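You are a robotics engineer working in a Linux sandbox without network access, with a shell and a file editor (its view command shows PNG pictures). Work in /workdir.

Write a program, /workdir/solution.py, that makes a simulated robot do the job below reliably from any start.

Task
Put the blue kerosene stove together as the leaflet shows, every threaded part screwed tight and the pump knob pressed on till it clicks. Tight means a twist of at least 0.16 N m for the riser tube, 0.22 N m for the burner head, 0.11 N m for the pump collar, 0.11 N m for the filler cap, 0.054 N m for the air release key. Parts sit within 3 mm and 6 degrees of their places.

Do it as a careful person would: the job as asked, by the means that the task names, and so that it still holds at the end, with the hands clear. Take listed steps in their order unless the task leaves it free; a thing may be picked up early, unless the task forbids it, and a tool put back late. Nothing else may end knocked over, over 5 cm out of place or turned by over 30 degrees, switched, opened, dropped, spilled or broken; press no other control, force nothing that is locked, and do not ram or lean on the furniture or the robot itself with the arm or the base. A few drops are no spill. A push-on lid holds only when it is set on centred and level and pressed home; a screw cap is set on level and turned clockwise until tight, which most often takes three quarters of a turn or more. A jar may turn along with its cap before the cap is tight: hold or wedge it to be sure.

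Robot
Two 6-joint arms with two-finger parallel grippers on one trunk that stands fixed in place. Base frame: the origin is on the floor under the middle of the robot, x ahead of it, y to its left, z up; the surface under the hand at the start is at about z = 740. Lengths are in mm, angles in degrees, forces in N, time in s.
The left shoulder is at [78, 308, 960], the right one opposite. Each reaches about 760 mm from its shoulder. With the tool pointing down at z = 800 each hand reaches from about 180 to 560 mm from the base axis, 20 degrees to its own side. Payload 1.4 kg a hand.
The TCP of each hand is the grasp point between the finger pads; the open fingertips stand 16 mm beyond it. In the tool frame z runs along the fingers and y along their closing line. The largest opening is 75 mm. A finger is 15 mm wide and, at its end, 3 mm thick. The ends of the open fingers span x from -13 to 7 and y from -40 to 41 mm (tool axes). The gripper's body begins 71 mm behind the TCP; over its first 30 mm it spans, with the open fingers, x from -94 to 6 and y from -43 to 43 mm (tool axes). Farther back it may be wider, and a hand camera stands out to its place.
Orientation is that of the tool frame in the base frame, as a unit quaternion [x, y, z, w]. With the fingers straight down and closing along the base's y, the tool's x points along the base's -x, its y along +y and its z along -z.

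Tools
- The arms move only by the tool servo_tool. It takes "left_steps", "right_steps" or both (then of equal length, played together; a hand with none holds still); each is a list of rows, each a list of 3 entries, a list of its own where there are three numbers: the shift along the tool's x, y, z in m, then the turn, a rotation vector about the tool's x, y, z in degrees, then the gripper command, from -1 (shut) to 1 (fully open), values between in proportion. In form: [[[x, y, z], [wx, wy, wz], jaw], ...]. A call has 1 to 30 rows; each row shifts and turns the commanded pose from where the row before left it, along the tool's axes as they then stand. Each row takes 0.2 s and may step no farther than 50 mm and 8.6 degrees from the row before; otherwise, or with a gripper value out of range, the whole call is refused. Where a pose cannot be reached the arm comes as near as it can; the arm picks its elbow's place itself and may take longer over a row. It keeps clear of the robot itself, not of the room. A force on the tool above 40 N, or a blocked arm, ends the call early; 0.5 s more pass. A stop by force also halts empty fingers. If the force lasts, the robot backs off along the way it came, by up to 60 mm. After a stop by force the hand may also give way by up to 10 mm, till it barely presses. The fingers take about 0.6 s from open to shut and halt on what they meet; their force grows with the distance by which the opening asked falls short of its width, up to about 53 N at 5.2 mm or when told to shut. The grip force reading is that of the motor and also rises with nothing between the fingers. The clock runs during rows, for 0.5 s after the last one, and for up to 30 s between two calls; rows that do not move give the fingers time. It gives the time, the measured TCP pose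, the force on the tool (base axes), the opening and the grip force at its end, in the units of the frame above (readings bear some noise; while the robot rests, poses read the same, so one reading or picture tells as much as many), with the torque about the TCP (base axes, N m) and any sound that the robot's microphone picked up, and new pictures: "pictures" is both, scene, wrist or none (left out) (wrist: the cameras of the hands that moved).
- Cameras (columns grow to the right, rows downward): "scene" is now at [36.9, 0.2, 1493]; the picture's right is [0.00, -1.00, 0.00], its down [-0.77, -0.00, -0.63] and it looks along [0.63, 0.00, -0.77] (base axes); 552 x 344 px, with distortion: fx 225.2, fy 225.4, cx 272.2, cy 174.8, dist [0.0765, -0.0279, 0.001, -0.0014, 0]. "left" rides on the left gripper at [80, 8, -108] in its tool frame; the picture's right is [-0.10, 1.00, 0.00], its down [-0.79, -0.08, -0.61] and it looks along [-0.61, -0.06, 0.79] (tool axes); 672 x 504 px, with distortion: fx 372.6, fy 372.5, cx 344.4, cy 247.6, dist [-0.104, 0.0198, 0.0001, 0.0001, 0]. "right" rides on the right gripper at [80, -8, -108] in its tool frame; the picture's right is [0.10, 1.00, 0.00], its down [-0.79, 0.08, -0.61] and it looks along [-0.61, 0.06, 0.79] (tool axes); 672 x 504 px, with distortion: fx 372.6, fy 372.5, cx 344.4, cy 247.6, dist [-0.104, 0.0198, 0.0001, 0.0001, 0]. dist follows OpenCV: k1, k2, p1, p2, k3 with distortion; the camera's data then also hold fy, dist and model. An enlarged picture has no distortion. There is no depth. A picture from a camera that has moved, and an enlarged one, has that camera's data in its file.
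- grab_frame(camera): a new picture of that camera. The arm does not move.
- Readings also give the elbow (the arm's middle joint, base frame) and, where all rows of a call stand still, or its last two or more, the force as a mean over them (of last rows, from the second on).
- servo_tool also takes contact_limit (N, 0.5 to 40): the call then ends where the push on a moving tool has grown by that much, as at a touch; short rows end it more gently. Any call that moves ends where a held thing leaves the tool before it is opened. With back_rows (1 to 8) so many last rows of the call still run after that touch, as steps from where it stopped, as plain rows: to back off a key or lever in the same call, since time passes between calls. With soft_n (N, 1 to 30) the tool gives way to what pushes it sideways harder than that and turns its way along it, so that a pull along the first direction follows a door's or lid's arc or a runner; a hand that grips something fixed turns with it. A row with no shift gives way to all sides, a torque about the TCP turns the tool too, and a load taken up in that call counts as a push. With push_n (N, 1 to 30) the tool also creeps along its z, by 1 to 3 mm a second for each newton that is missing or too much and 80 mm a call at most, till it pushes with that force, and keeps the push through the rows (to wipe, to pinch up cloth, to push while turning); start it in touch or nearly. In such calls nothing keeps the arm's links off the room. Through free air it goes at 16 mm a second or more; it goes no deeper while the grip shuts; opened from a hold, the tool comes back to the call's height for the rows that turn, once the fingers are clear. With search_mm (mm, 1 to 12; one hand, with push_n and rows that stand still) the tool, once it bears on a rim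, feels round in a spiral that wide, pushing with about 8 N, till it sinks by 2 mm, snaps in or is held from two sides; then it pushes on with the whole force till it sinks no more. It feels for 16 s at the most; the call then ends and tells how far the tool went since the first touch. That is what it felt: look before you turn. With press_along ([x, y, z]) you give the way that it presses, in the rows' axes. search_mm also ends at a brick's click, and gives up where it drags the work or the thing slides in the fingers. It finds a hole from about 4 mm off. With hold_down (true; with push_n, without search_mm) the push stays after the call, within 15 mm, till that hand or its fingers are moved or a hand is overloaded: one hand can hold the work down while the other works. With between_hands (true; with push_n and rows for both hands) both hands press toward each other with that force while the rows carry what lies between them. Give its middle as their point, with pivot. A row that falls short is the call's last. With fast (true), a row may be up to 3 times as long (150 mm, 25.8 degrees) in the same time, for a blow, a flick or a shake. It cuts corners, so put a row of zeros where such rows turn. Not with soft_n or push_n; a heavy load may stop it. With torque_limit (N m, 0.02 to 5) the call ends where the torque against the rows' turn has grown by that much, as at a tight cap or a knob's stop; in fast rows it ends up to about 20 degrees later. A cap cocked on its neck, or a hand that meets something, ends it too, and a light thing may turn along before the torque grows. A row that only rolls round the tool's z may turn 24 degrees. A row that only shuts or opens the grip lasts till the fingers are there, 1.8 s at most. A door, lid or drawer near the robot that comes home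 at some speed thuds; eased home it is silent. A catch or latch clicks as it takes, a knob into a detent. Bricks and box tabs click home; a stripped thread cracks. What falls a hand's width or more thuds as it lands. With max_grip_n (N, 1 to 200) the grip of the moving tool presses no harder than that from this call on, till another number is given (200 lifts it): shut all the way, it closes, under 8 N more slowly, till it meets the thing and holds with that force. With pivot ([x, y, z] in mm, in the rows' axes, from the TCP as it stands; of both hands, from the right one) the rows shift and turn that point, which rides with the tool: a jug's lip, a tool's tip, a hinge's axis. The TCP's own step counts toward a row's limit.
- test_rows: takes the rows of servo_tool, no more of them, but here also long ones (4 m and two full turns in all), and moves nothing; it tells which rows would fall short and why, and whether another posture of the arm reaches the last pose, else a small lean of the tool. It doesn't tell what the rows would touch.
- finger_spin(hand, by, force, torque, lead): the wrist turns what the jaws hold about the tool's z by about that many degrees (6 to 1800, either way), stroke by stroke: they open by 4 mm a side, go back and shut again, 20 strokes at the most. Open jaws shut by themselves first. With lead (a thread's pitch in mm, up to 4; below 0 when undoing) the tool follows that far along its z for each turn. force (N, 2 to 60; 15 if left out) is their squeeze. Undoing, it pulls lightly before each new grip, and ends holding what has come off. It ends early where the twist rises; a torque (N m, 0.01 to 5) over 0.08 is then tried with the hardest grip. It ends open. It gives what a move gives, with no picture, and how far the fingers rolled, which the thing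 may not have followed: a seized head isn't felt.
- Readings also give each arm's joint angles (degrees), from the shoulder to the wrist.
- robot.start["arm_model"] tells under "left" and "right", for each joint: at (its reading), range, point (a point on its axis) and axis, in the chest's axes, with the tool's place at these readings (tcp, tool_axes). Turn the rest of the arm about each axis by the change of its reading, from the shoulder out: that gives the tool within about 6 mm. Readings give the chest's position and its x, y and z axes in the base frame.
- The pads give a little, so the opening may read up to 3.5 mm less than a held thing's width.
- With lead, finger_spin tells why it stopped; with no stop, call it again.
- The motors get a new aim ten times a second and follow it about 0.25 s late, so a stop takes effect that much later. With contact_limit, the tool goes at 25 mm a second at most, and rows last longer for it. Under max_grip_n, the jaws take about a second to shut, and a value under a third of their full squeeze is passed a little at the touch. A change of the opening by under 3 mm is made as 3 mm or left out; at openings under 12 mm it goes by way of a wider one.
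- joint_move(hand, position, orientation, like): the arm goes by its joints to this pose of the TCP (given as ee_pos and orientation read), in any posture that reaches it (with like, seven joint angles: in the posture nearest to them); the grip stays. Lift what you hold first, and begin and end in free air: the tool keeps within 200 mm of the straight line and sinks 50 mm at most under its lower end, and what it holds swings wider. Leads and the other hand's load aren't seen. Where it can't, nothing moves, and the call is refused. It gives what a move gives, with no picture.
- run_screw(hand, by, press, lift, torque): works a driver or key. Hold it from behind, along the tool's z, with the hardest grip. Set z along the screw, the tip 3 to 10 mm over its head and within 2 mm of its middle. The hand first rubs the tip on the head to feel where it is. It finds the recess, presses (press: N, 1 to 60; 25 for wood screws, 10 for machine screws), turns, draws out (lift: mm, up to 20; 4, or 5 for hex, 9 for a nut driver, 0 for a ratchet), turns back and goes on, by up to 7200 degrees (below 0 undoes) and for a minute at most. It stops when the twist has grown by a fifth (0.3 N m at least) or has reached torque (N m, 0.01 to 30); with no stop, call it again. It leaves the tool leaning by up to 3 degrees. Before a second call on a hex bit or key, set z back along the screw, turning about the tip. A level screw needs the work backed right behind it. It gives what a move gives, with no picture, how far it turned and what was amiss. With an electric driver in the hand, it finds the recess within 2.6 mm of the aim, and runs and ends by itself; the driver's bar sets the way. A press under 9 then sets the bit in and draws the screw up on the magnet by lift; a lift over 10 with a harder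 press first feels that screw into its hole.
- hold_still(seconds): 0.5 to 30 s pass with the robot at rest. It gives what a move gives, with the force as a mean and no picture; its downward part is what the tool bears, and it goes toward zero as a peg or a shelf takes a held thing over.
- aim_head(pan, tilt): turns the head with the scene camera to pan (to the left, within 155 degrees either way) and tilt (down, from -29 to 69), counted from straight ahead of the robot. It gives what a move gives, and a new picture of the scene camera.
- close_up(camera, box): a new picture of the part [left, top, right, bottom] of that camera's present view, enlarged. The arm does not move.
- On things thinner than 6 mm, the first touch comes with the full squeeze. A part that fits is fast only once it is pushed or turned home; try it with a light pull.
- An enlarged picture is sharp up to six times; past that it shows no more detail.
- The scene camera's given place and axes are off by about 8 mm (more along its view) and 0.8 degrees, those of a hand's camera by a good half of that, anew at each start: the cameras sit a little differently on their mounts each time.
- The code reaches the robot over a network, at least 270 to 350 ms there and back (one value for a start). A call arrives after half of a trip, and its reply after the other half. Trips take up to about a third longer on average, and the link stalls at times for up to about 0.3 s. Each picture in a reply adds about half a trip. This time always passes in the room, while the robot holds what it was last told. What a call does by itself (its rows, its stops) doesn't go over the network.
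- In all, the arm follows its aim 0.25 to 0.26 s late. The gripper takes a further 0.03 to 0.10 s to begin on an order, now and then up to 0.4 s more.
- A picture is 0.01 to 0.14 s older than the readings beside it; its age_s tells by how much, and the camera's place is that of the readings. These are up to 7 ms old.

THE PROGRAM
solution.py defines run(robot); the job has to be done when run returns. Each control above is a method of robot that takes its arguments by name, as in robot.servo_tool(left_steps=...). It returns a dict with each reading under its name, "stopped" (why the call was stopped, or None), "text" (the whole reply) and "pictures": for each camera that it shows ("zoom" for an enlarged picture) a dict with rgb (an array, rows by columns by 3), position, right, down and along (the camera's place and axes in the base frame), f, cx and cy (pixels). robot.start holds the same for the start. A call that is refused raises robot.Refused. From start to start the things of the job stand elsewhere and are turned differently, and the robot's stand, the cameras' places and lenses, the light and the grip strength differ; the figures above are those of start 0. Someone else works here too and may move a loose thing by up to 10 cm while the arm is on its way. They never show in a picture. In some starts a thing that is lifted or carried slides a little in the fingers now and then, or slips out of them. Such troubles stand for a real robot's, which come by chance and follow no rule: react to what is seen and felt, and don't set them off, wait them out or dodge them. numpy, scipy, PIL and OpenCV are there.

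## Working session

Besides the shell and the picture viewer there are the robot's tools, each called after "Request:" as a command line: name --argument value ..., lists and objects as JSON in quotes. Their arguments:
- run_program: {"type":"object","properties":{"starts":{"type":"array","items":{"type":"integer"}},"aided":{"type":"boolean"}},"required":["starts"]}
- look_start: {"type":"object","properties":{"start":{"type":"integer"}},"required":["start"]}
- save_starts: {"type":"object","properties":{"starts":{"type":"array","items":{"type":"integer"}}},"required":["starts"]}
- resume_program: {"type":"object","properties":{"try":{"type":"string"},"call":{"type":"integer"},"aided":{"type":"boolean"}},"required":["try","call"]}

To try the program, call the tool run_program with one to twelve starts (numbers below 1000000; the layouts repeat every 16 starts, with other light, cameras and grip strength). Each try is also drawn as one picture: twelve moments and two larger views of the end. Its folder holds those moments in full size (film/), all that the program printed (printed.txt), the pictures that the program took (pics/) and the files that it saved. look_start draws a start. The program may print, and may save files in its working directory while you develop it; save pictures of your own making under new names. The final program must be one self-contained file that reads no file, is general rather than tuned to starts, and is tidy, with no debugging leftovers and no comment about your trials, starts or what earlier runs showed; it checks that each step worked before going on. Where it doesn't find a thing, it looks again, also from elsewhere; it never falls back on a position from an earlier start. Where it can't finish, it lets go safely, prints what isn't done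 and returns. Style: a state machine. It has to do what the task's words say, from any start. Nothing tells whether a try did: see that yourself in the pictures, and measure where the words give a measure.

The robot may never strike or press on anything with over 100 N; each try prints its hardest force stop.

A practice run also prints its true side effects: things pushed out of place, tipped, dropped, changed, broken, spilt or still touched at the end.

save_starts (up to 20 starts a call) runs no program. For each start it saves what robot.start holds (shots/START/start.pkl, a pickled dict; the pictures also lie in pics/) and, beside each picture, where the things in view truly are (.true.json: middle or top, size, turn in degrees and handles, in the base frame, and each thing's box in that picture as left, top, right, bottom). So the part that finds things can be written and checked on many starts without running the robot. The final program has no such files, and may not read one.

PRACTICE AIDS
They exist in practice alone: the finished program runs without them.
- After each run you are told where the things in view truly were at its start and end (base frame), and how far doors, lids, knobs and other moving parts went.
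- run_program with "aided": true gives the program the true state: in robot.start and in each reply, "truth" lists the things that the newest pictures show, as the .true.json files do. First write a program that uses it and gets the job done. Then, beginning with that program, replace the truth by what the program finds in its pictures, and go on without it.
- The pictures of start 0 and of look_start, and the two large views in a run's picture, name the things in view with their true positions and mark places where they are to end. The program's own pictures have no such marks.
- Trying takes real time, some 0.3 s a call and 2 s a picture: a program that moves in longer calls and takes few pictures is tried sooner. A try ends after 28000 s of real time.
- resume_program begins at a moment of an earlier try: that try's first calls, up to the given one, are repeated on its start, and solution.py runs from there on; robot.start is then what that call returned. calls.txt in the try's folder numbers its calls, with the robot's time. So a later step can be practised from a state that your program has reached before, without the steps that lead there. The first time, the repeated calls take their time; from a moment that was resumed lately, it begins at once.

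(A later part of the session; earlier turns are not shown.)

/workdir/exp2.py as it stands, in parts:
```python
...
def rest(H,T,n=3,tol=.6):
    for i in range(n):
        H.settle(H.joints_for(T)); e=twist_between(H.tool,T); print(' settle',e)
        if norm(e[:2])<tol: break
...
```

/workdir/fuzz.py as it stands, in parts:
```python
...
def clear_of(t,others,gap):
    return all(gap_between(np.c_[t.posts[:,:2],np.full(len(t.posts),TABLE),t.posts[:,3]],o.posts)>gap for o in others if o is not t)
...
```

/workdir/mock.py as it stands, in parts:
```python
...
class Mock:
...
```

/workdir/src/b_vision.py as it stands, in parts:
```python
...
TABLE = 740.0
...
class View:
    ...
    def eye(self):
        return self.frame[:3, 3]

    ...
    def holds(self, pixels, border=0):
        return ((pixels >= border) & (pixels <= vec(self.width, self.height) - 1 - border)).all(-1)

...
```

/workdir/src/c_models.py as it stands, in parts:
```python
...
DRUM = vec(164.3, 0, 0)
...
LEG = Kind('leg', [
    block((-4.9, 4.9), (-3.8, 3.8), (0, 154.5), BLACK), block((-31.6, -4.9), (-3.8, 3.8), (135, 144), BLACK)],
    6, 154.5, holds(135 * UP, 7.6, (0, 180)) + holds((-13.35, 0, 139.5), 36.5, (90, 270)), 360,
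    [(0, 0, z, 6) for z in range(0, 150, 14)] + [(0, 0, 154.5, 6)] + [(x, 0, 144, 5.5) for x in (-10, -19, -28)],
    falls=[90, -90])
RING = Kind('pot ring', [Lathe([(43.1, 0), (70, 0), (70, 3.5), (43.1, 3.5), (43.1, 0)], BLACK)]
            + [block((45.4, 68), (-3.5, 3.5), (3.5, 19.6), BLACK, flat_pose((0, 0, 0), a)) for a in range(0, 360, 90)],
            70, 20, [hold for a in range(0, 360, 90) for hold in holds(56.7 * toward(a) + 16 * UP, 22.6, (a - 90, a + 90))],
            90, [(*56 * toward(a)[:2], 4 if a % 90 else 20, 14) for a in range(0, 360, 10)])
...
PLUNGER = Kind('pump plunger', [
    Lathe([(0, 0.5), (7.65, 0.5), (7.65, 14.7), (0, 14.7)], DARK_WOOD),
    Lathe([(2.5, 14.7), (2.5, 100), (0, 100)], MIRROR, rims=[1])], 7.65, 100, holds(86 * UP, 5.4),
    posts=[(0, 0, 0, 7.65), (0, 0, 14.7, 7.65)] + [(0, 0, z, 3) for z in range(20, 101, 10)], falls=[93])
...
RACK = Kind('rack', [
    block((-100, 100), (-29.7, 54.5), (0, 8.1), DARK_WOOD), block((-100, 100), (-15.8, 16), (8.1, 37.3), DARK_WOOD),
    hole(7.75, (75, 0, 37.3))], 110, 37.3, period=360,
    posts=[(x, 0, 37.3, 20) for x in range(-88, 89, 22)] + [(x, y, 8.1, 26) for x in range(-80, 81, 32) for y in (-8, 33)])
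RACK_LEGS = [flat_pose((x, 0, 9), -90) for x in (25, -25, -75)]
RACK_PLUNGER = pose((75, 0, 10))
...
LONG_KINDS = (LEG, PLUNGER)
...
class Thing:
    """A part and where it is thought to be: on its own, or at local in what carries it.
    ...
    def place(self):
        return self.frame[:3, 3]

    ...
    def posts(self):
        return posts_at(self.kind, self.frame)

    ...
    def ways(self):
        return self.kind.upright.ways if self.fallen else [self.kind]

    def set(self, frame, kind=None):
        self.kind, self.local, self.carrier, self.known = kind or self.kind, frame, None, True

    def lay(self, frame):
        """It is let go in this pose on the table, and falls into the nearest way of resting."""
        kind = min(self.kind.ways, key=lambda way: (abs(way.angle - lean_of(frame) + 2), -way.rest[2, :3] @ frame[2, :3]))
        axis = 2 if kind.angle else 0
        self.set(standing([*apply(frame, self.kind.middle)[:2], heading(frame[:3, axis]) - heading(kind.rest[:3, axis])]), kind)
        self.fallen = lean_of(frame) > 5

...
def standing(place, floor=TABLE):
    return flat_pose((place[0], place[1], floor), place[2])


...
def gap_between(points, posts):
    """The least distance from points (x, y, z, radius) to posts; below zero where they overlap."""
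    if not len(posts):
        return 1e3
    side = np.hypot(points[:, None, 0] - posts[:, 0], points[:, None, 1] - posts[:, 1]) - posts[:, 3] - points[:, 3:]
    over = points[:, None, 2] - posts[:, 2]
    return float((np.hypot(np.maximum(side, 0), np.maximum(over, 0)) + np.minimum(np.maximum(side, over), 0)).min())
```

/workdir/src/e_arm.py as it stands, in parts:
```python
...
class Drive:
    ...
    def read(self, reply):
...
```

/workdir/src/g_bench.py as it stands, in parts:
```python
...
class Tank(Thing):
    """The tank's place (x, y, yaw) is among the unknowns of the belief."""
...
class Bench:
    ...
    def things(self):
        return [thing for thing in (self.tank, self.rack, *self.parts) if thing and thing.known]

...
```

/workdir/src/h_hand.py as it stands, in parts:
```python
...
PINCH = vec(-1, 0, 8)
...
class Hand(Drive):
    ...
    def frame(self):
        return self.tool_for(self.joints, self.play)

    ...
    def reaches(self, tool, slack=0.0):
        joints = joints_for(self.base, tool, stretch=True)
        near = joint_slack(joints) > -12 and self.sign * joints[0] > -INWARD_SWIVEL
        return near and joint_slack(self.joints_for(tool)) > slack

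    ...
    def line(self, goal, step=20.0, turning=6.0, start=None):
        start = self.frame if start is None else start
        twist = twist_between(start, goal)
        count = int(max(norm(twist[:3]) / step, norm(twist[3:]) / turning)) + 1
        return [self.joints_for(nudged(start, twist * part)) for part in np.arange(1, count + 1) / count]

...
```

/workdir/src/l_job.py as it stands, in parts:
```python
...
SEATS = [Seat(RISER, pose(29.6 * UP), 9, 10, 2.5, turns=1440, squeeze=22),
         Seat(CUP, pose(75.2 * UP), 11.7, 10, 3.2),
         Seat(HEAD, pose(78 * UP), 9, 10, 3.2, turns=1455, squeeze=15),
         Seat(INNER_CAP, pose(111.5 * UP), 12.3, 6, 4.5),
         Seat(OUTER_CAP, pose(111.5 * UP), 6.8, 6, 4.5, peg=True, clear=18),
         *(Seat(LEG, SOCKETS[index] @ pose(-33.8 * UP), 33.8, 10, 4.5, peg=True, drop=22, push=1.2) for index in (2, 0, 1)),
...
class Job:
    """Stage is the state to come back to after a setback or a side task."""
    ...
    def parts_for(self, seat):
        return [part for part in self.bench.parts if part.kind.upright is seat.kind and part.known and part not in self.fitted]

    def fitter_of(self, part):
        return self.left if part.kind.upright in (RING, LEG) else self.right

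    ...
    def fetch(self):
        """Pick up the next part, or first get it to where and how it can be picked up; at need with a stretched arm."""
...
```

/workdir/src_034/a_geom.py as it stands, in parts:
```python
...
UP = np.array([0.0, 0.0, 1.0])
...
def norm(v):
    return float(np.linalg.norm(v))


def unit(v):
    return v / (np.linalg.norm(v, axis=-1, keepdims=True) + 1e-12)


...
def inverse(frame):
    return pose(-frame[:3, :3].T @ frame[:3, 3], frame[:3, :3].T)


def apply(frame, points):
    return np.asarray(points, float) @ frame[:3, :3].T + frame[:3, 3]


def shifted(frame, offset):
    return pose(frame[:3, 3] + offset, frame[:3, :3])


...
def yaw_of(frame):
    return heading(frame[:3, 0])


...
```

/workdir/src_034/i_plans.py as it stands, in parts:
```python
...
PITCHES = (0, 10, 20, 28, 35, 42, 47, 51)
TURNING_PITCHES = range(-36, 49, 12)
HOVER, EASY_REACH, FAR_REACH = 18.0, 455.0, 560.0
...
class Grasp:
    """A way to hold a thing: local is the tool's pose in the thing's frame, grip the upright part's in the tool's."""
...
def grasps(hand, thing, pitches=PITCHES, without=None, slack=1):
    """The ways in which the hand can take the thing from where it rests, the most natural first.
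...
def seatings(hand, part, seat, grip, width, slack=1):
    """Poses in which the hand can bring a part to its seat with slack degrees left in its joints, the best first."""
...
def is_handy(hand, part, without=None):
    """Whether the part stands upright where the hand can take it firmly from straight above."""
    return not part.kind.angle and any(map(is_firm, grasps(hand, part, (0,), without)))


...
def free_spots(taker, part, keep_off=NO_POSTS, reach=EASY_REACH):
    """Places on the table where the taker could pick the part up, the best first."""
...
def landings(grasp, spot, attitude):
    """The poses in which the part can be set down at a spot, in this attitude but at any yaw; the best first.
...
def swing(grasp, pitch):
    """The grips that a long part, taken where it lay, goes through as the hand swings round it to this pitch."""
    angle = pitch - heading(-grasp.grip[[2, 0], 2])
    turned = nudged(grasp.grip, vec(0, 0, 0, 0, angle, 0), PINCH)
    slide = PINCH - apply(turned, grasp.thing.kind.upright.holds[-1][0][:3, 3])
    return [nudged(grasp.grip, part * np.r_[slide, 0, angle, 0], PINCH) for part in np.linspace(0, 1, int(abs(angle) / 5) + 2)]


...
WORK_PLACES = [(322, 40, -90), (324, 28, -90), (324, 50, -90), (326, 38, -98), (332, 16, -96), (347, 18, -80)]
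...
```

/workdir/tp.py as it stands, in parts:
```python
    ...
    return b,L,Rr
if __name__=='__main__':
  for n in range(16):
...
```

```bash
cd /workdir; sleep 20; cat fz0.txt | tail -1; cat planfuzz.py; for n in 1007 1009 1016 1018; do echo == $n; grep -n "recognise\|SETBACK\|put \|stood" runs/mock_start$n/dev.txt | tail -14 | cut -c1-170 | head -8; done
```

```text
1007 BAD 1145 s cpu 92 [('slip', 203, 'filler cap', 154), ('moved', 306, 'filler cap', [391.0, -483.0]), ('slip', 573, 'inner burner cap', 0), ('slip', 1098, 'pump plunger', 93)] {'the filler cap has slipped in the fingers': 1, 'the inner burner cap has slipped in the fingers': 1, 'the pump plunger has slipped in the fingers': 1, 'the fingers have missed the pump plunger': 1, 'the pump plunger is out of reach': 7} Not done: pump plunger, pump collar, pump knob 
"planning only: is there a haul, and can all seats be worked, for mixed tank and rack places"
import sys; A=sys.argv[1:]; sys.argv=sys.argv[:1]
exec(open('/workdir/fuzz.py').read().split('src=open')[0].replace("A=sys.argv[1:]; sys.argv=sys.argv[:1]","pass"))
import l_job
l_job.DEV.say=lambda *a:None
for n in range(int(A[0]),int(A[1])+1):
    m=Fuzz(n); t=time.process_time(); job=Job(m); b=job.bench
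    b.tank=Tank(b.belief,m.tank.frame); b.rack=Thing(RACK,m.things[1].frame); b.sides=(-600,600)
    b.parts=m.things[6:]+[Thing(LEG,l,b.rack) for l in RACK_LEGS]+[Thing(PLUNGER,RACK_PLUNGER,b.rack)]
    job.rate_places(); p=haul_plan(b,*job.hands,job.drawbacks); info=''
    if p:
        h=p[0]; skew=round(wrap(yaw_of(inverse(SOCKETS[1])@h.grips[job.left]@pose(rotation=tool_axes(0,0).T))-270)); start=b.tank
        b.tank=Tank(b.belief,standing(h.place)); can=[job.can_work_at(s) for s in SEATS]; b.tank=start
        info=f'{h.place} bow {h.bow} skew {skew} inway {len(p[1])} '+('' if all(can) else 'CANNOT '+str([s.kind.name for s,c in zip(SEATS,can) if not c]))
    print(n,'tank',b.tank.place[:2].round(),round(yaw_of(b.tank.frame)),'rack',b.rack.place[:2].round(),round(yaw_of(b.rack.frame)),list(job.drawbacks.values()),info or 'NO PLAN',round(time.process_time()-t,1),flush=True)
== 1007
131:306s c153 p40 recognise filler cap 0 ((0 0 .99 .72 60) (101 -90 .93 .24 -38) (154 -72 .98 .14 -53) (154 105 .90 .31 -22)) -
140:326s c163 p41 put pump knob 0 [477.9 -430.1 740.0] -
266:577s c287 p57 SETBACK Trouble('the inner burner cap has slipped in the fingers')
274:587s c296 p60 recognise inner burner cap 0 ((0 0 .99 .74 43) (90 -153 .91 .14 -26) (180 0 .99 .53 22) (90 36 .81 .16 -43)) -
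559:1101s c575 p117 SETBACK Trouble('the pump plunger has slipped in the fingers')
568:1115s c585 p118 SETBACK Trouble('the fingers have missed the pump plunger')
577:1126s c594 p121 recognise pump plunger 93 ((0 0 .87 .10 -52) (93 133 .95 .85 29)) -
581:1126s c594 p121 SETBACK Trouble('the pump plunger is out of reach')
== 1009
20:60s c35 p17 put priming cup 0 [300.7 -387.5 740.0] -
85:215s c112 p33 put outer burner cap 0 [433.8 -417.4 740.0] -
95:241s c124 p34 put filler cap 0 [452.4 -71.1 740.0] -
104:267s c135 p35 put pump knob 0 [450.3 -521.3 740.0] -
284:604s c308 p61 SETBACK Trouble('the leg has slipped in the fingers')
323:665s c348 p69 SETBACK Trouble('the leg has slipped in the fingers')
360:727s c388 p79 SETBACK Trouble('the leg has slipped in the fingers')
367:735s c394 p80 SETBACK Trouble('the leg is not where it was')
== 1016
537:1027s c543 p97 put air release key 0 [330.1 -270.6 740.0] -
541:1030s c547 p99 recognise air release key 0 ((0 0 .98 .65 42) (63 -9 .86 .27 -25)) -
551:1042s c553 p100 SETBACK Trouble('the fingers stand at 0.0 mm instead of 4.2')
559:1052s c562 p103 recognise air release key 63 ((63 162 .97 .75 45)) -
570:1073s c572 p104 put air release key 3 [317.2 -285.2 740.0] -
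634:1206s c637 p110 SETBACK Trouble('the pump plunger has slipped in the fingers')
644:1220s c644 p111 SETBACK Trouble('the pump plunger is out of reach')
649:1223s c646 p111 SETBACK Trouble('the pump plunger is out of reach')
== 1018
49:131s c70 p25 put outer burner cap 0 [462.8 -491.5 740.0] -
59:146s c78 p26 SETBACK Trouble('the filler cap has slipped in the fingers')
67:157s c87 p29 recognise filler cap 101 ((101 -9 .99 .62 44) (154 30 .98 .36 -7) (101 180 .93 .34 -9)) -
76:182s c99 p30 put pump collar 0 [357.8 -416.2 740.0] -
370:688s c380 p91 SETBACK Trouble('the filler cap is out of reach')
375:691s c382 p91 SETBACK Trouble('the filler cap is out of reach')
380:693s c384 p91 SETBACK Trouble('the filler cap is out of reach')
385:696s c386 p91 SETBACK Trouble('the filler cap is out of reach')
```

```bash
cd /workdir; cat > dropfuzz.py <<'EOF'
"planning only: can a part that has dropped somewhere on its way be got back?  FIRST LAST"
import sys; A=sys.argv[1:]; sys.argv=sys.argv[:1]
exec(open('/workdir/fuzz.py').read().split('src=open')[0].replace("A=sys.argv[1:]; sys.argv=sys.argv[:1]","pass"))
import l_job
l_job.DEV.say=lambda *a:None
def setup(n):
    m=Mock(n%16); R=np.random.default_rng(n); job=Job(m); b=job.bench
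    b.tank=Tank(b.belief,standing(WORK_PLACES[0])); b.rack=Thing(RACK,m.things[1].frame); b.sides=(-600,600)
    b.parts=m.things[6:]+[Thing(LEG,l,b.rack) for l in RACK_LEGS]+[Thing(PLUNGER,RACK_PLUNGER,b.rack)]
    for p in b.loose:
        if not clear_of(p,[b.tank],25) or (p.kind is not RING and not is_handy(job.right,p)):
            p.set(standing([*free_spots(job.fitter_of(p),p)[0][:2],0]))
    k=int(R.integers(len(SEATS)))
    for seat in SEATS[:k]:
        p=job.parts_for(seat)[0]; p.local,p.carrier=seat.local,b.tank; job.fitted.append(p); job.seats.pop(0)
    p=job.parts_for(job.seat)[0]; src,dst=p.place,(b.tank.frame@job.seat.local)[:3,3]
    for _ in range(500):
        way=p.kind.upright.ways[R.integers(len(p.kind.upright.ways))]
        if p.kind.upright in LONG_KINDS and not way.angle: continue
        at=src+(dst-src)*R.random()**1.5+np.r_[R.normal(0,30,2),0]
        p.set(standing([*at[:2],R.uniform(0,360)]),way)
        if p.posts[:,0].min()<225: continue
        others=[o for o in b.things if o is not p]
        if clear_of(p,others,0): break
        P=apply(inverse(b.tank.frame),p.place)
        if not p.kind.large and norm(P[:2]-DRUM[:2])<52:
            p.set(shifted(p.frame,104*UP))
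            if gap_between(p.posts*[1,1,0,1]+[0,0,TABLE+104.5,0],b.posts([p]))>0: break
        elif not p.kind.large:
            p.set(shifted(p.frame,9.4*UP))
            if gap_between(p.posts*[1,1,0,1]+[0,0,TABLE+9.9,0],b.posts([p]))>0 and gap_between(np.r_[p.place[:2],TABLE,0][None],b.tank.posts)<-4: break
    return job,p
def solve(job,p):
    log=[]
    job.pick=lambda g:True; job.look_closely=lambda *a:None
    l_job.put_down=lambda g,f:(g.thing.set(f,g.thing.kind.upright),g.thing.lay(f),log.append(f'put{g.thing.kind.angle}'))
    l_job.stand_up=lambda *a:log.append('stand')
    def rake(h,s):
        d=(s[-1]-s[1])[:3,3]; p.set(standing([*(p.place+d-6*unit(d))[:2],yaw_of(p.frame)]),p.kind); log.append('rake'); p.keep=(p.frame,p.kind)
    l_job.rake=rake
    for _ in range(14):
        try: s=job.fetch()
        except Trouble: return False,log
        if not p.known: p.set(*p.keep)
        p.fallen=False
        if s==job.insert: return True,log
    return False,log
if __name__=='__main__' and A:
  for n in (range(int(A[0]),int(A[1])+1) if len(A)==2 else map(int,A)):
    t=time.process_time(); job,p=setup(n); job.parts_for=lambda s:[p]
    info=f'{n} {p.kind.name} way {p.kind.angle} at {p.place.round()} yaw {yaw_of(p.frame):.0f} gap {gap_between(p.posts*[1,1,0,1]+[0,0,p.place[2]+.5,0],job.bench.posts([p])):.0f}'
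    ok,log=solve(job,p); print('OK ' if ok else 'BAD',info,log,round(time.process_time()-t),flush=True)
EOF
(OMP_NUM_THREADS=1 timeout 500 python3 dropfuzz.py 0 149 > df0.txt 2>&1 &); OMP_NUM_THREADS=1 timeout 500 python3 dropfuzz.py 150 299 > df1.txt 2>&1; sleep 5; cat df0.txt df1.txt | cut -c1-3 | sort | uniq -c; grep -h BAD df0.txt df1.txt | sort -k3,4; tail -3 df0.txt
```

```text
     54 BAD
    240 OK 
BAD 114 burner head way 165 at [ 389. -284.  740.] yaw -141 gap 64 ['put165', 'put165', 'put165', 'put165', 'put165', 'put165', 'put165', 'put165', 'put165', 'put165', 'put165', 'put165'] 40
BAD 14 burner head way 165 at [ 313. -311.  740.] yaw -129 gap 51 ['put165', 'put165', 'put165', 'put165', 'put165', 'put165', 'put165', 'put165', 'put165', 'put165', 'put165', 'put165'] 40
BAD 213 burner head way 165 at [ 484. -268.  740.] yaw -8 gap 12 ['put165', 'put165', 'put165', 'put165', 'put165', 'put165', 'put165', 'put165', 'put165', 'put165', 'put165', 'put165'] 38
BAD 219 burner head way 165 at [ 414. -184.  740.] yaw 81 gap 17 ['put165', 'put165', 'put165', 'put165', 'put165', 'put165', 'put165', 'put165', 'put165', 'put165', 'put165', 'put165'] 33
BAD 255 burner head way 165 at [ 406. -304.  740.] yaw -145 gap 43 ['put165', 'put165', 'put165', 'put165', 'put165', 'put165', 'put165', 'put165', 'put165', 'put165', 'put165', 'put165'] 36
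BAD 259 burner head way 64 at [ 369. -209.  740.] yaw 11 gap 2 [] 1
BAD 37 burner head way 165 at [ 441. -310.  740.] yaw 23 gap 51 ['put165', 'put165', 'put165', 'put165', 'put165', 'put165', 'put165', 'put165', 'put165', 'put165', 'put165', 'put165'] 38
BAD 74 burner head way 165 at [ 448. -190.  740.] yaw -157 gap 41 ['put165', 'put165', 'put165', 'put165', 'put165', 'put165', 'put165', 'put165', 'put165', 'put165', 'put165', 'put165'] 35
BAD 128 filler cap way 101 at [ 286. -216.  740.] yaw 29 gap 12 [] 1
BAD 228 filler cap way 101 at [ 416. -117.  740.] yaw -90 gap 11 [] 2
BAD 238 filler cap way 101 at [ 322. -148.  844.] yaw -55 gap 0 [] 2
BAD 105 inner burner cap way 90 at [384.  35. 749.] yaw 143 gap 0 [] 2
BAD 1 leg way 90 at [422. 109. 740.] yaw 135 gap 20 [] 1
BAD 106 leg way 90 at [359. 245. 740.] yaw 133 gap 13 [] 1
BAD 118 leg way 90 at [324. 180. 740.] yaw -21 gap 5 [] 2
BAD 125 leg way 90 at [379. 140. 740.] yaw 178 gap 2 [] 1
BAD 129 leg way 90 at [357. 262. 740.] yaw -76 gap 3 [] 2
BAD 141 leg way 90 at [295. 152. 740.] yaw -139 gap 3 [] 1
BAD 158 leg way 90 at [308. 295. 740.] yaw -75 gap 0 [] 2
BAD 16 leg way 90 at [369. 260. 740.] yaw 100 gap 3 [] 2
BAD 189 leg way 90 at [365. 191. 740.] yaw 20 gap 16 [] 1
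BAD 205 leg way 90 at [355. 139. 740.] yaw 160 gap 4 [] 1
BAD 206 leg way 90 at [300. 355. 740.] yaw -99 gap 14 [] 2
BAD 221 leg way 90 at [307. 215. 740.] yaw 122 gap 12 [] 2
BAD 222 leg way 90 at [310. 217. 740.] yaw -93 gap 1 [] 2
BAD 234 leg way 90 at [441.  22. 740.] yaw 68 gap 5 [] 2
BAD 24 leg way 90 at [335. 176. 740.] yaw -155 gap 14 [] 2
BAD 241 leg way 90 at [390. 150. 740.] yaw -63 gap 10 [] 1
BAD 248 leg way 90 at [339. 241. 740.] yaw -85 gap 17 [] 3
BAD 256 leg way 90 at [455. -10. 740.] yaw 53 gap 6 [] 2
BAD 266 leg way 90 at [313. 198. 740.] yaw 19 gap 12 [] 1
BAD 280 leg way 90 at [432. 214. 740.] yaw 7 gap 23 [] 1
BAD 40 leg way 90 at [339. 411. 740.] yaw -140 gap 8 [] 1
BAD 43 leg way 90 at [342. 190. 740.] yaw 162 gap 27 [] 1
BAD 46 leg way 90 at [321. 154. 740.] yaw 174 gap 13 [] 1
BAD 56 leg way 90 at [329. 249. 740.] yaw -102 gap 17 [] 2
BAD 61 leg way 90 at [339. 218. 740.] yaw 142 gap 0 [] 1
BAD 62 leg way 90 at [309. 162. 740.] yaw 8 gap 3 [] 2
BAD 76 leg way 90 at [311. 168. 740.] yaw -141 gap 7 [] 2
BAD 88 leg way 90 at [357. 209. 740.] yaw -81 gap 4 [] 2
BAD 9 leg way 90 at [360. 290. 740.] yaw -102 gap 19 [] 2
BAD 254 outer burner cap way 90 at [342. -86. 844.] yaw -152 gap 0 [] 1
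BAD 13 pump collar way 180 at [ 403. -147.  740.] yaw 28 gap 2 [] 10
BAD 170 pump plunger way 93 at [393. 154. 740.] yaw -66 gap 17 [] 1
BAD 171 pump plunger way 93 at [408. 150. 740.] yaw -162 gap 6 [] 1
BAD 173 pump plunger way 93 at [296. 164. 740.] yaw -132 gap 8 [] 1
BAD 192 pump plunger way 93 at [414. 162. 740.] yaw -161 gap 18 [] 2
BAD 224 pump plunger way 93 at [385. 166. 740.] yaw -75 gap 12 [] 1
BAD 263 pump plunger way 93 at [391. 150. 740.] yaw 150 gap 8 [] 1
BAD 299 pump plunger way 93 at [404. 212. 740.] yaw 4 gap 11 [] 1
BAD 96 pump plunger way 93 at [432. 178. 740.] yaw 17 gap 36 [] 2
BAD 160 riser tube way 0 at [ 405. -117.  740.] yaw -178 gap 3 [] 3
BAD 200 riser tube way 0 at [ 276. -193.  740.] yaw 133 gap 2 [] 3
BAD 81 riser tube way 0 at [ 402. -111.  740.] yaw 160 gap 0 [] 3
BAD 141 leg way 90 at [295. 152. 740.] yaw -139 gap 3 [] 1
OK  142 riser tube way 0 at [ 487. -204.  740.] yaw -83 gap 23 [] 1
OK  143 pump collar way 0 at [ 538. -318.  740.] yaw 45 gap 208 [] 1
```

```bash
cd /workdir; cat > dropdraw.py <<'EOF'
import sys; N=list(map(int,sys.argv[1:])); sys.argv=sys.argv[:1]
exec(open('/workdir/dropfuzz.py').read().split("if __name__")[0])
ims=[]
for n in N:
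    job,p=setup(n); im=np.full((330,440,3),255,np.uint8)
    f=lambda x,y:(int((500-y)*.55),int((800-x)*.55))
    for t in job.bench.things:
        for x,y,z,r in t.posts:
            c=(0,0,255) if t is p else (200,0,0) if z>TABLE+110 else (0,160,0) if z>TABLE+30 else (170,170,170)
            cv2.circle(im,f(x,y),max(int(r*.55),1),c,1)
    cv2.line(im,f(210,500),f(210,-300),(0,0,0))
    cv2.putText(im,f'{n} {[len(grasps(h,p,TURNING_PITCHES)) for h in job.hands]} {[len(grasps(h,p)) for h in job.hands]}',(5,15),0,.5,(0,0,0)); ims.append(im)
while len(ims)%4: ims.append(0*ims[0])
cv2.imwrite('/workdir/v/drop.png',np.vstack([np.hstack(ims[i:i+4]) for i in range(0,len(ims),4)]))
EOF
OMP_NUM_THREADS=1 python3 dropdraw.py 1 106 189 206 248 280 43 9 40 96 192 170; grep -h "OK.*\(leg\|plunger\)" df0.txt df1.txt | wc -l
```

```text
51
```

View /workdir/v/drop.png

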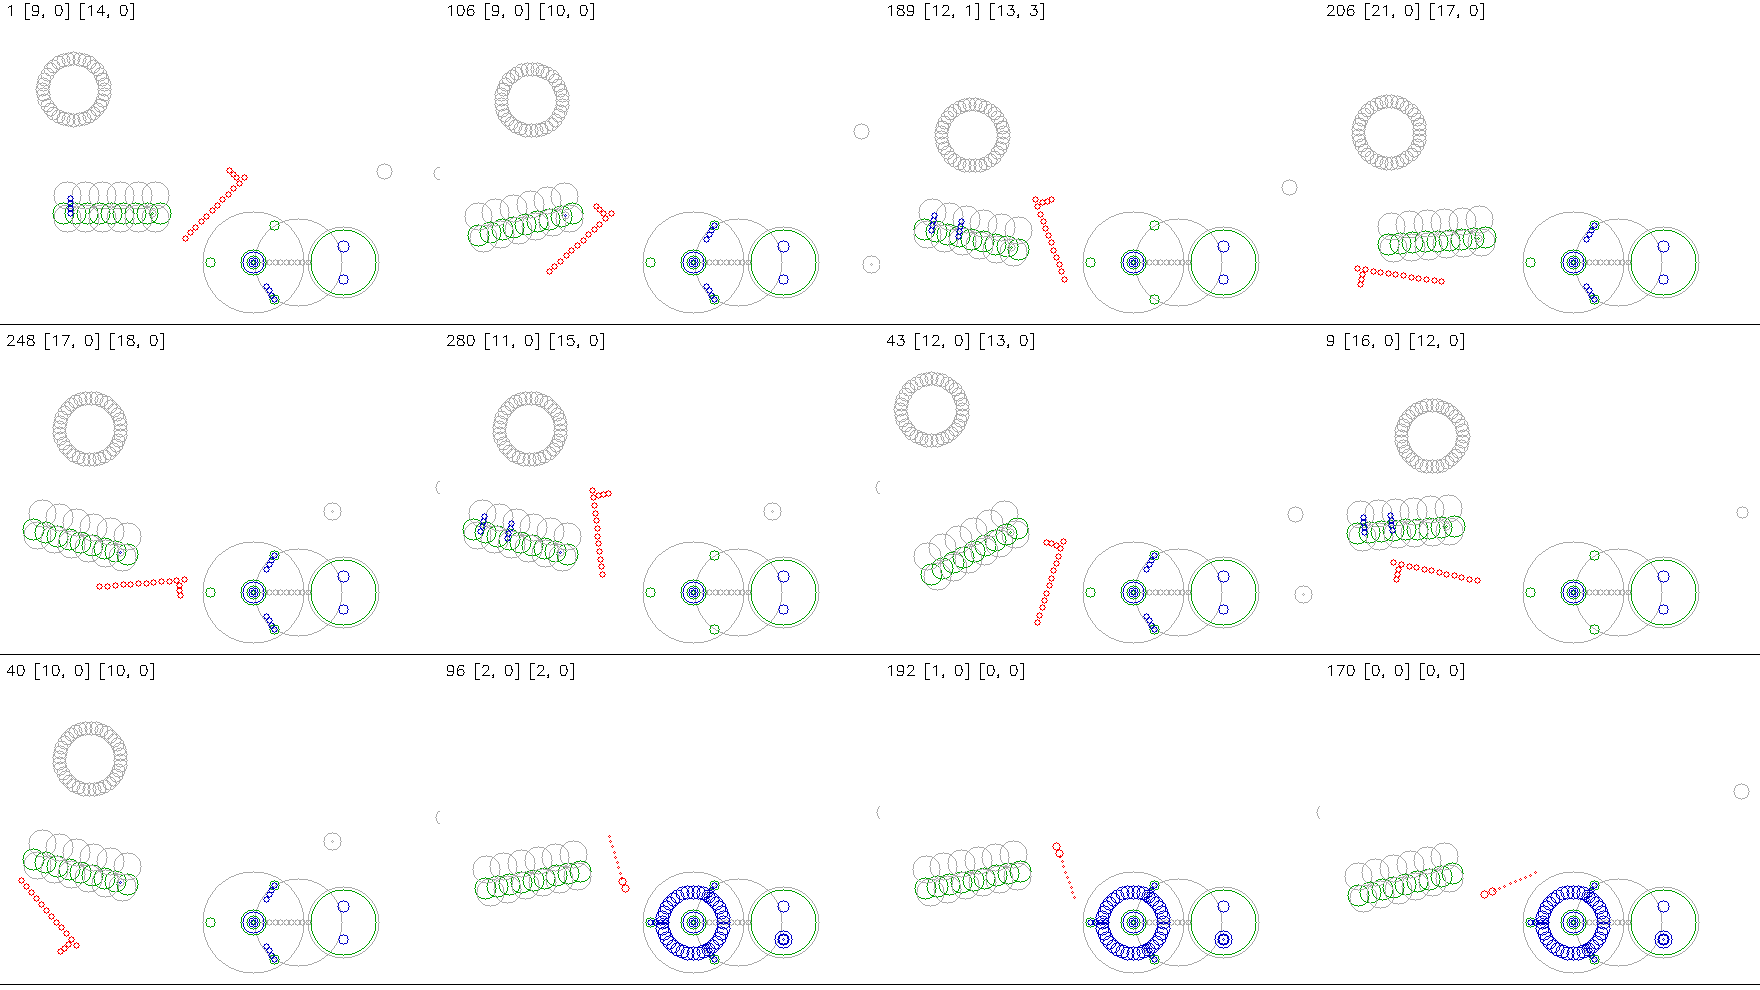

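```bash
cd /workdir; cat > dd.py <<'EOF'
import sys; N=list(map(int,sys.argv[1:])); sys.argv=sys.argv[:1]
exec(open('/workdir/dropfuzz.py').read().split("if __name__")[0])
for n in N:
    job,p=setup(n); hand=job.left; seat=job.seat
    spots=free_spots(hand,Thing(seat.kind,p.frame)); G=grasps(hand,p,TURNING_PITCHES)
    by=[g for g in G if apply(inverse(g.grip),PINCH)[2]>80]
    print(n,'seat',seat.local[:2,3].round(),'stand spots',len(spots),'lie spots',[len(free_spots(h,p)) for h in job.hands],len(free_spots(hand,p,reach=FAR_REACH)),'grasps',[(round(apply(inverse(g.grip),PINCH)[2]),g.pitch,round(yaw_of(g.local))) for g in G])
    for g in by:
        ok=[pt for pt in PITCHES if seatings(hand,p,seat,swing(g,pt)[-1],g.width)]
        print('   ',g.pitch,round(yaw_of(g.local)),'seat ok',ok,'landings',sum(bool(landings(g,s,np.eye(4))) for s in spots[:120:6]))
EOF
OMP_NUM_THREADS=1 python3 dd.py 1 106 189 206 248 280 43 9 40 96 192
```

```text
1 seat [39. 67.] stand spots 171 lie spots [0, 7] 33 grasps [(140, 12, 0), (77, 0, 0), (140, 24, 0), (77, -12, 0), (77, 12, 0), (77, 24, 0), (140, 36, 0), (77, 36, 0), (77, 48, 0)]
    12 0 seat ok [0, 10] landings 0
    24 0 seat ok [0, 10] landings 0
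    36 0 seat ok [0, 10] landings 0
106 seat [-78.   0.] stand spots 153 lie spots [0, 21] 42 grasps [(140, 0, 0), (140, -12, 0), (140, 12, 0), (77, 0, 0), (77, 12, 0), (77, -12, 0), (77, 24, 0), (77, 36, 0), (77, 48, 0)]
    0 0 seat ok [] landings 4
    -12 0 seat ok [] landings 20
    12 0 seat ok [] landings 0
189 seat [ 39. -67.] stand spots 133 lie spots [0, 0] 40 grasps [(140, 0, 180), (77, 0, 180), (77, 12, 180), (140, -12, 180), (140, 12, 180), (77, -12, 180), (77, 24, 180), (140, 24, 180), (77, 36, 180), (140, 36, 180), (77, 48, 180), (77, -24, 180)]
    0 180 seat ok [] landings 3
    -12 180 seat ok [] landings 20
    12 180 seat ok [] landings 0
    24 180 seat ok [] landings 0
    36 180 seat ok [] landings 0
206 seat [-78.   0.] stand spots 162 lie spots [0, 3] 50 grasps [(140, 0, 0), (140, -12, 0), (139, -24, 0), (140, 12, 0), (140, -36, 0), (77, 0, 0), (77, 0, 180), (77, 12, 0), (77, -12, 0), (77, -12, 180), (140, 24, 0), (140, -12, 180), (77, 24, 0), (77, -24, 180), (77, -24, 0), (77, 36, 0), (139, -24, 180), (140, 36, 0), (77, -36, 180), (77, 48, 0), (140, 48, 0)]
    0 0 seat ok [] landings 4
    -12 0 seat ok [] landings 20
    -24 0 seat ok [] landings 20
    12 0 seat ok [] landings 0
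    -36 0 seat ok [] landings 20
    24 0 seat ok [] landings 0
    -12 180 seat ok [0, 10, 20, 28, 35, 42, 47, 51] landings 0
    -24 180 seat ok [0, 10, 20, 28, 35, 42, 47, 51] landings 0
    36 0 seat ok [] landings 0
    48 0 seat ok [] landings 0
248 seat [-78.   0.] stand spots 168 lie spots [0, 50] 44 grasps [(140, 0, 180), (140, 12, 180), (77, 0, 180), (77, -12, 180), (140, 0, 0), (140, 24, 180), (140, -12, 0), (77, 0, 0), (77, 12, 180), (77, 12, 0), (140, 36, 180), (77, -12, 0), (77, 24, 180), (140, 48, 180), (77, -24, 0), (77, 36, 180), (77, 48, 180)]
    0 180 seat ok [0, 10, 20, 28, 35, 42, 47, 51] landings 0
    12 180 seat ok [0, 10, 20, 28, 35, 42, 47, 51] landings 0
    0 0 seat ok [] landings 0
    24 180 seat ok [0, 10, 20, 28, 35, 42, 47, 51] landings 0
    -12 0 seat ok [] landings 0
    36 180 seat ok [0, 10, 20, 28, 35, 42, 47, 51] landings 0
    48 180 seat ok [0, 10, 20, 28, 35, 42, 47, 51] landings 0
280 seat [ 39. -67.] stand spots 162 lie spots [0, 50] 44 grasps [(140, 0, 180), (140, 12, 180), (77, 0, 180), (140, 24, 180), (77, -12, 180), (77, 12, 180), (140, 36, 180), (77, 24, 180), (77, 36, 180), (140, 48, 180), (77, 48, 180)]
    0 180 seat ok [] landings 2
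    12 180 seat ok [] landings 0
    24 180 seat ok [] landings 0
    36 180 seat ok [] landings 0
    48 180 seat ok [] landings 0
43 seat [-78.   0.] stand spots 151 lie spots [0, 29] 46 grasps [(77, 0, 0), (77, -12, 0), (77, 12, 0), (140, 0, 0), (77, -24, 0), (77, 24, 0), (140, 12, 0), (140, -12, 0), (140, 24, 0), (77, 36, 0), (140, 36, 0), (140, 48, 0)]
    0 0 seat ok [] landings 1
    12 0 seat ok [] landings 0
    -12 0 seat ok [] landings 19
    24 0 seat ok [] landings 0
    36 0 seat ok [] landings 0
    48 0 seat ok [] landings 0
9 seat [ 39. -67.] stand spots 160 lie spots [0, 8] 26 grasps [(77, 0, 180), (77, -12, 180), (77, 12, 0), (77, 12, 180), (77, -24, 180), (77, 24, 0), (140, 0, 180), (140, -12, 180), (139, -24, 180), (77, -36, 180), (77, 24, 180), (140, 24, 0), (140, -36, 180), (77, 36, 0), (140, 36, 0), (140, 48, 0)]
    0 180 seat ok [] landings 0
    -12 180 seat ok [] landings 0
    -24 180 seat ok [] landings 0
    24 0 seat ok [0, 10, 20, 28, 35, 42, 47, 51] landings 0
    -36 180 seat ok [] landings 0
    36 0 seat ok [0, 10, 20, 28, 35, 42, 47, 51] landings 0
    48 0 seat ok [0, 10, 20, 28, 35, 42, 47, 51] landings 0
40 seat [-78.   0.] stand spots 171 lie spots [0, 50] 44 grasps [(77, 0, 0), (140, 0, 0), (77, 12, 0), (140, -12, 0), (140, 12, 0), (77, 24, 0), (140, 24, 0), (77, -12, 0), (77, 36, 0), (139, -24, 0)]
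    0 0 seat ok [] landings 0
    -12 0 seat ok [] landings 0
    12 0 seat ok [] landings 18
    24 0 seat ok [] landings 19
    -24 0 seat ok [] landings 0
96 seat [164.  30.] stand spots 153 lie spots [5, 151] 167 grasps [(86, 0, 180), (86, 12, 180)]
    0 180 seat ok [28, 35, 42, 47, 51] landings 0
    12 180 seat ok [28, 35, 42, 47, 51] landings 0
192 seat [164.  30.] stand spots 151 lie spots [5, 151] 167 grasps [(86, -24, 0)]
    -24 0 seat ok [28, 35, 42, 47, 51] landings 0
```

```bash
cd /workdir; cat > dd2.py <<'EOF'
import sys; N=list(map(int,sys.argv[1:])); sys.argv=sys.argv[:1]
exec(open('/workdir/dropfuzz.py').read().split("if __name__")[0])
for n in N:
    job,p=setup(n); seat=job.seat
    for hand in job.hands:
      spots=free_spots(hand,Thing(seat.kind,p.frame))
      for way in p.kind.upright.ways[1:]:
        p.kind=way
        for hold,width in way.holds[:2]:
            row=[]
            for pitch in range(-60,61,12):
                g=Grasp(hand,p,hold,width,pitch)
                ok=[pt for pt in PITCHES if seatings(hand,p,seat,swing(g,pt)[-1],g.width)]
                L=0
                for s in spots[:120:6] if ok else ():
                    L+=any(all(hand.reaches(goal@inverse(gr),2) for gr in swing(g,ok[0])) for goal in landings(g,s,np.eye(4)))
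                row.append(f'{pitch}:{len(ok)}/{L}' if ok else f'{pitch}:-')
            print(n,hand.side,p.kind.name,way.rest[2,:3].round(),round(yaw_of(hold)),' '.join(row))
EOF
OMP_NUM_THREADS=1 python3 dd2.py 106 96
```

```text
106 left leg [0. 1. 0.] 0 -60:8/20 -48:8/20 -36:8/20 -24:8/20 -12:8/20 0:8/1 12:8/0 24:8/0 36:8/0 48:8/0 60:8/0
106 left leg [0. 1. 0.] 180 -60:- -48:- -36:- -24:- -12:- 0:- 12:- 24:- 36:- 48:- 60:-
106 left leg [-0. -1.  0.] 0 -60:8/0 -48:8/0 -36:8/0 -24:8/0 -12:8/0 0:8/0 12:8/14 24:8/18 36:8/20 48:8/20 60:8/20
106 left leg [-0. -1.  0.] 180 -60:- -48:- -36:- -24:- -12:- 0:- 12:- 24:- 36:- 48:- 60:-
106 right leg [0. 1. 0.] 0 -60:4/20 -48:4/20 -36:4/20 -24:4/20 -12:4/20 0:4/1 12:4/0 24:4/0 36:4/0 48:4/0 60:4/0
106 right leg [0. 1. 0.] 180 -60:- -48:- -36:- -24:- -12:- 0:- 12:- 24:- 36:- 48:- 60:-
106 right leg [-0. -1.  0.] 0 -60:4/0 -48:4/0 -36:4/0 -24:4/0 -12:4/0 0:4/0 12:4/4 24:4/12 36:4/17 48:4/20 60:4/20
106 right leg [-0. -1.  0.] 180 -60:- -48:- -36:- -24:- -12:- 0:- 12:- 24:- 36:- 48:- 60:-
96 left pump plunger [-1.  0. -0.] 0 -60:5/20 -48:5/20 -36:5/20 -24:5/20 -12:5/0 0:5/0 12:5/0 24:5/0 36:5/0 48:5/0 60:5/0
96 left pump plunger [-1.  0. -0.] 180 -60:5/0 -48:5/0 -36:5/0 -24:5/0 -12:5/0 0:5/0 12:5/0 24:5/5 36:5/17 48:5/19 60:5/20
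96 right pump plunger [-1.  0. -0.] 0 -60:8/20 -48:8/20 -36:8/20 -24:8/20 -12:8/0 0:8/0 12:8/0 24:8/0 36:8/0 48:8/0 60:8/0
96 right pump plunger [-1.  0. -0.] 180 -60:8/0 -48:8/0 -36:8/0 -24:8/0 -12:8/0 0:8/0 12:8/0 24:8/20 36:8/20 48:8/20 60:8/20
```

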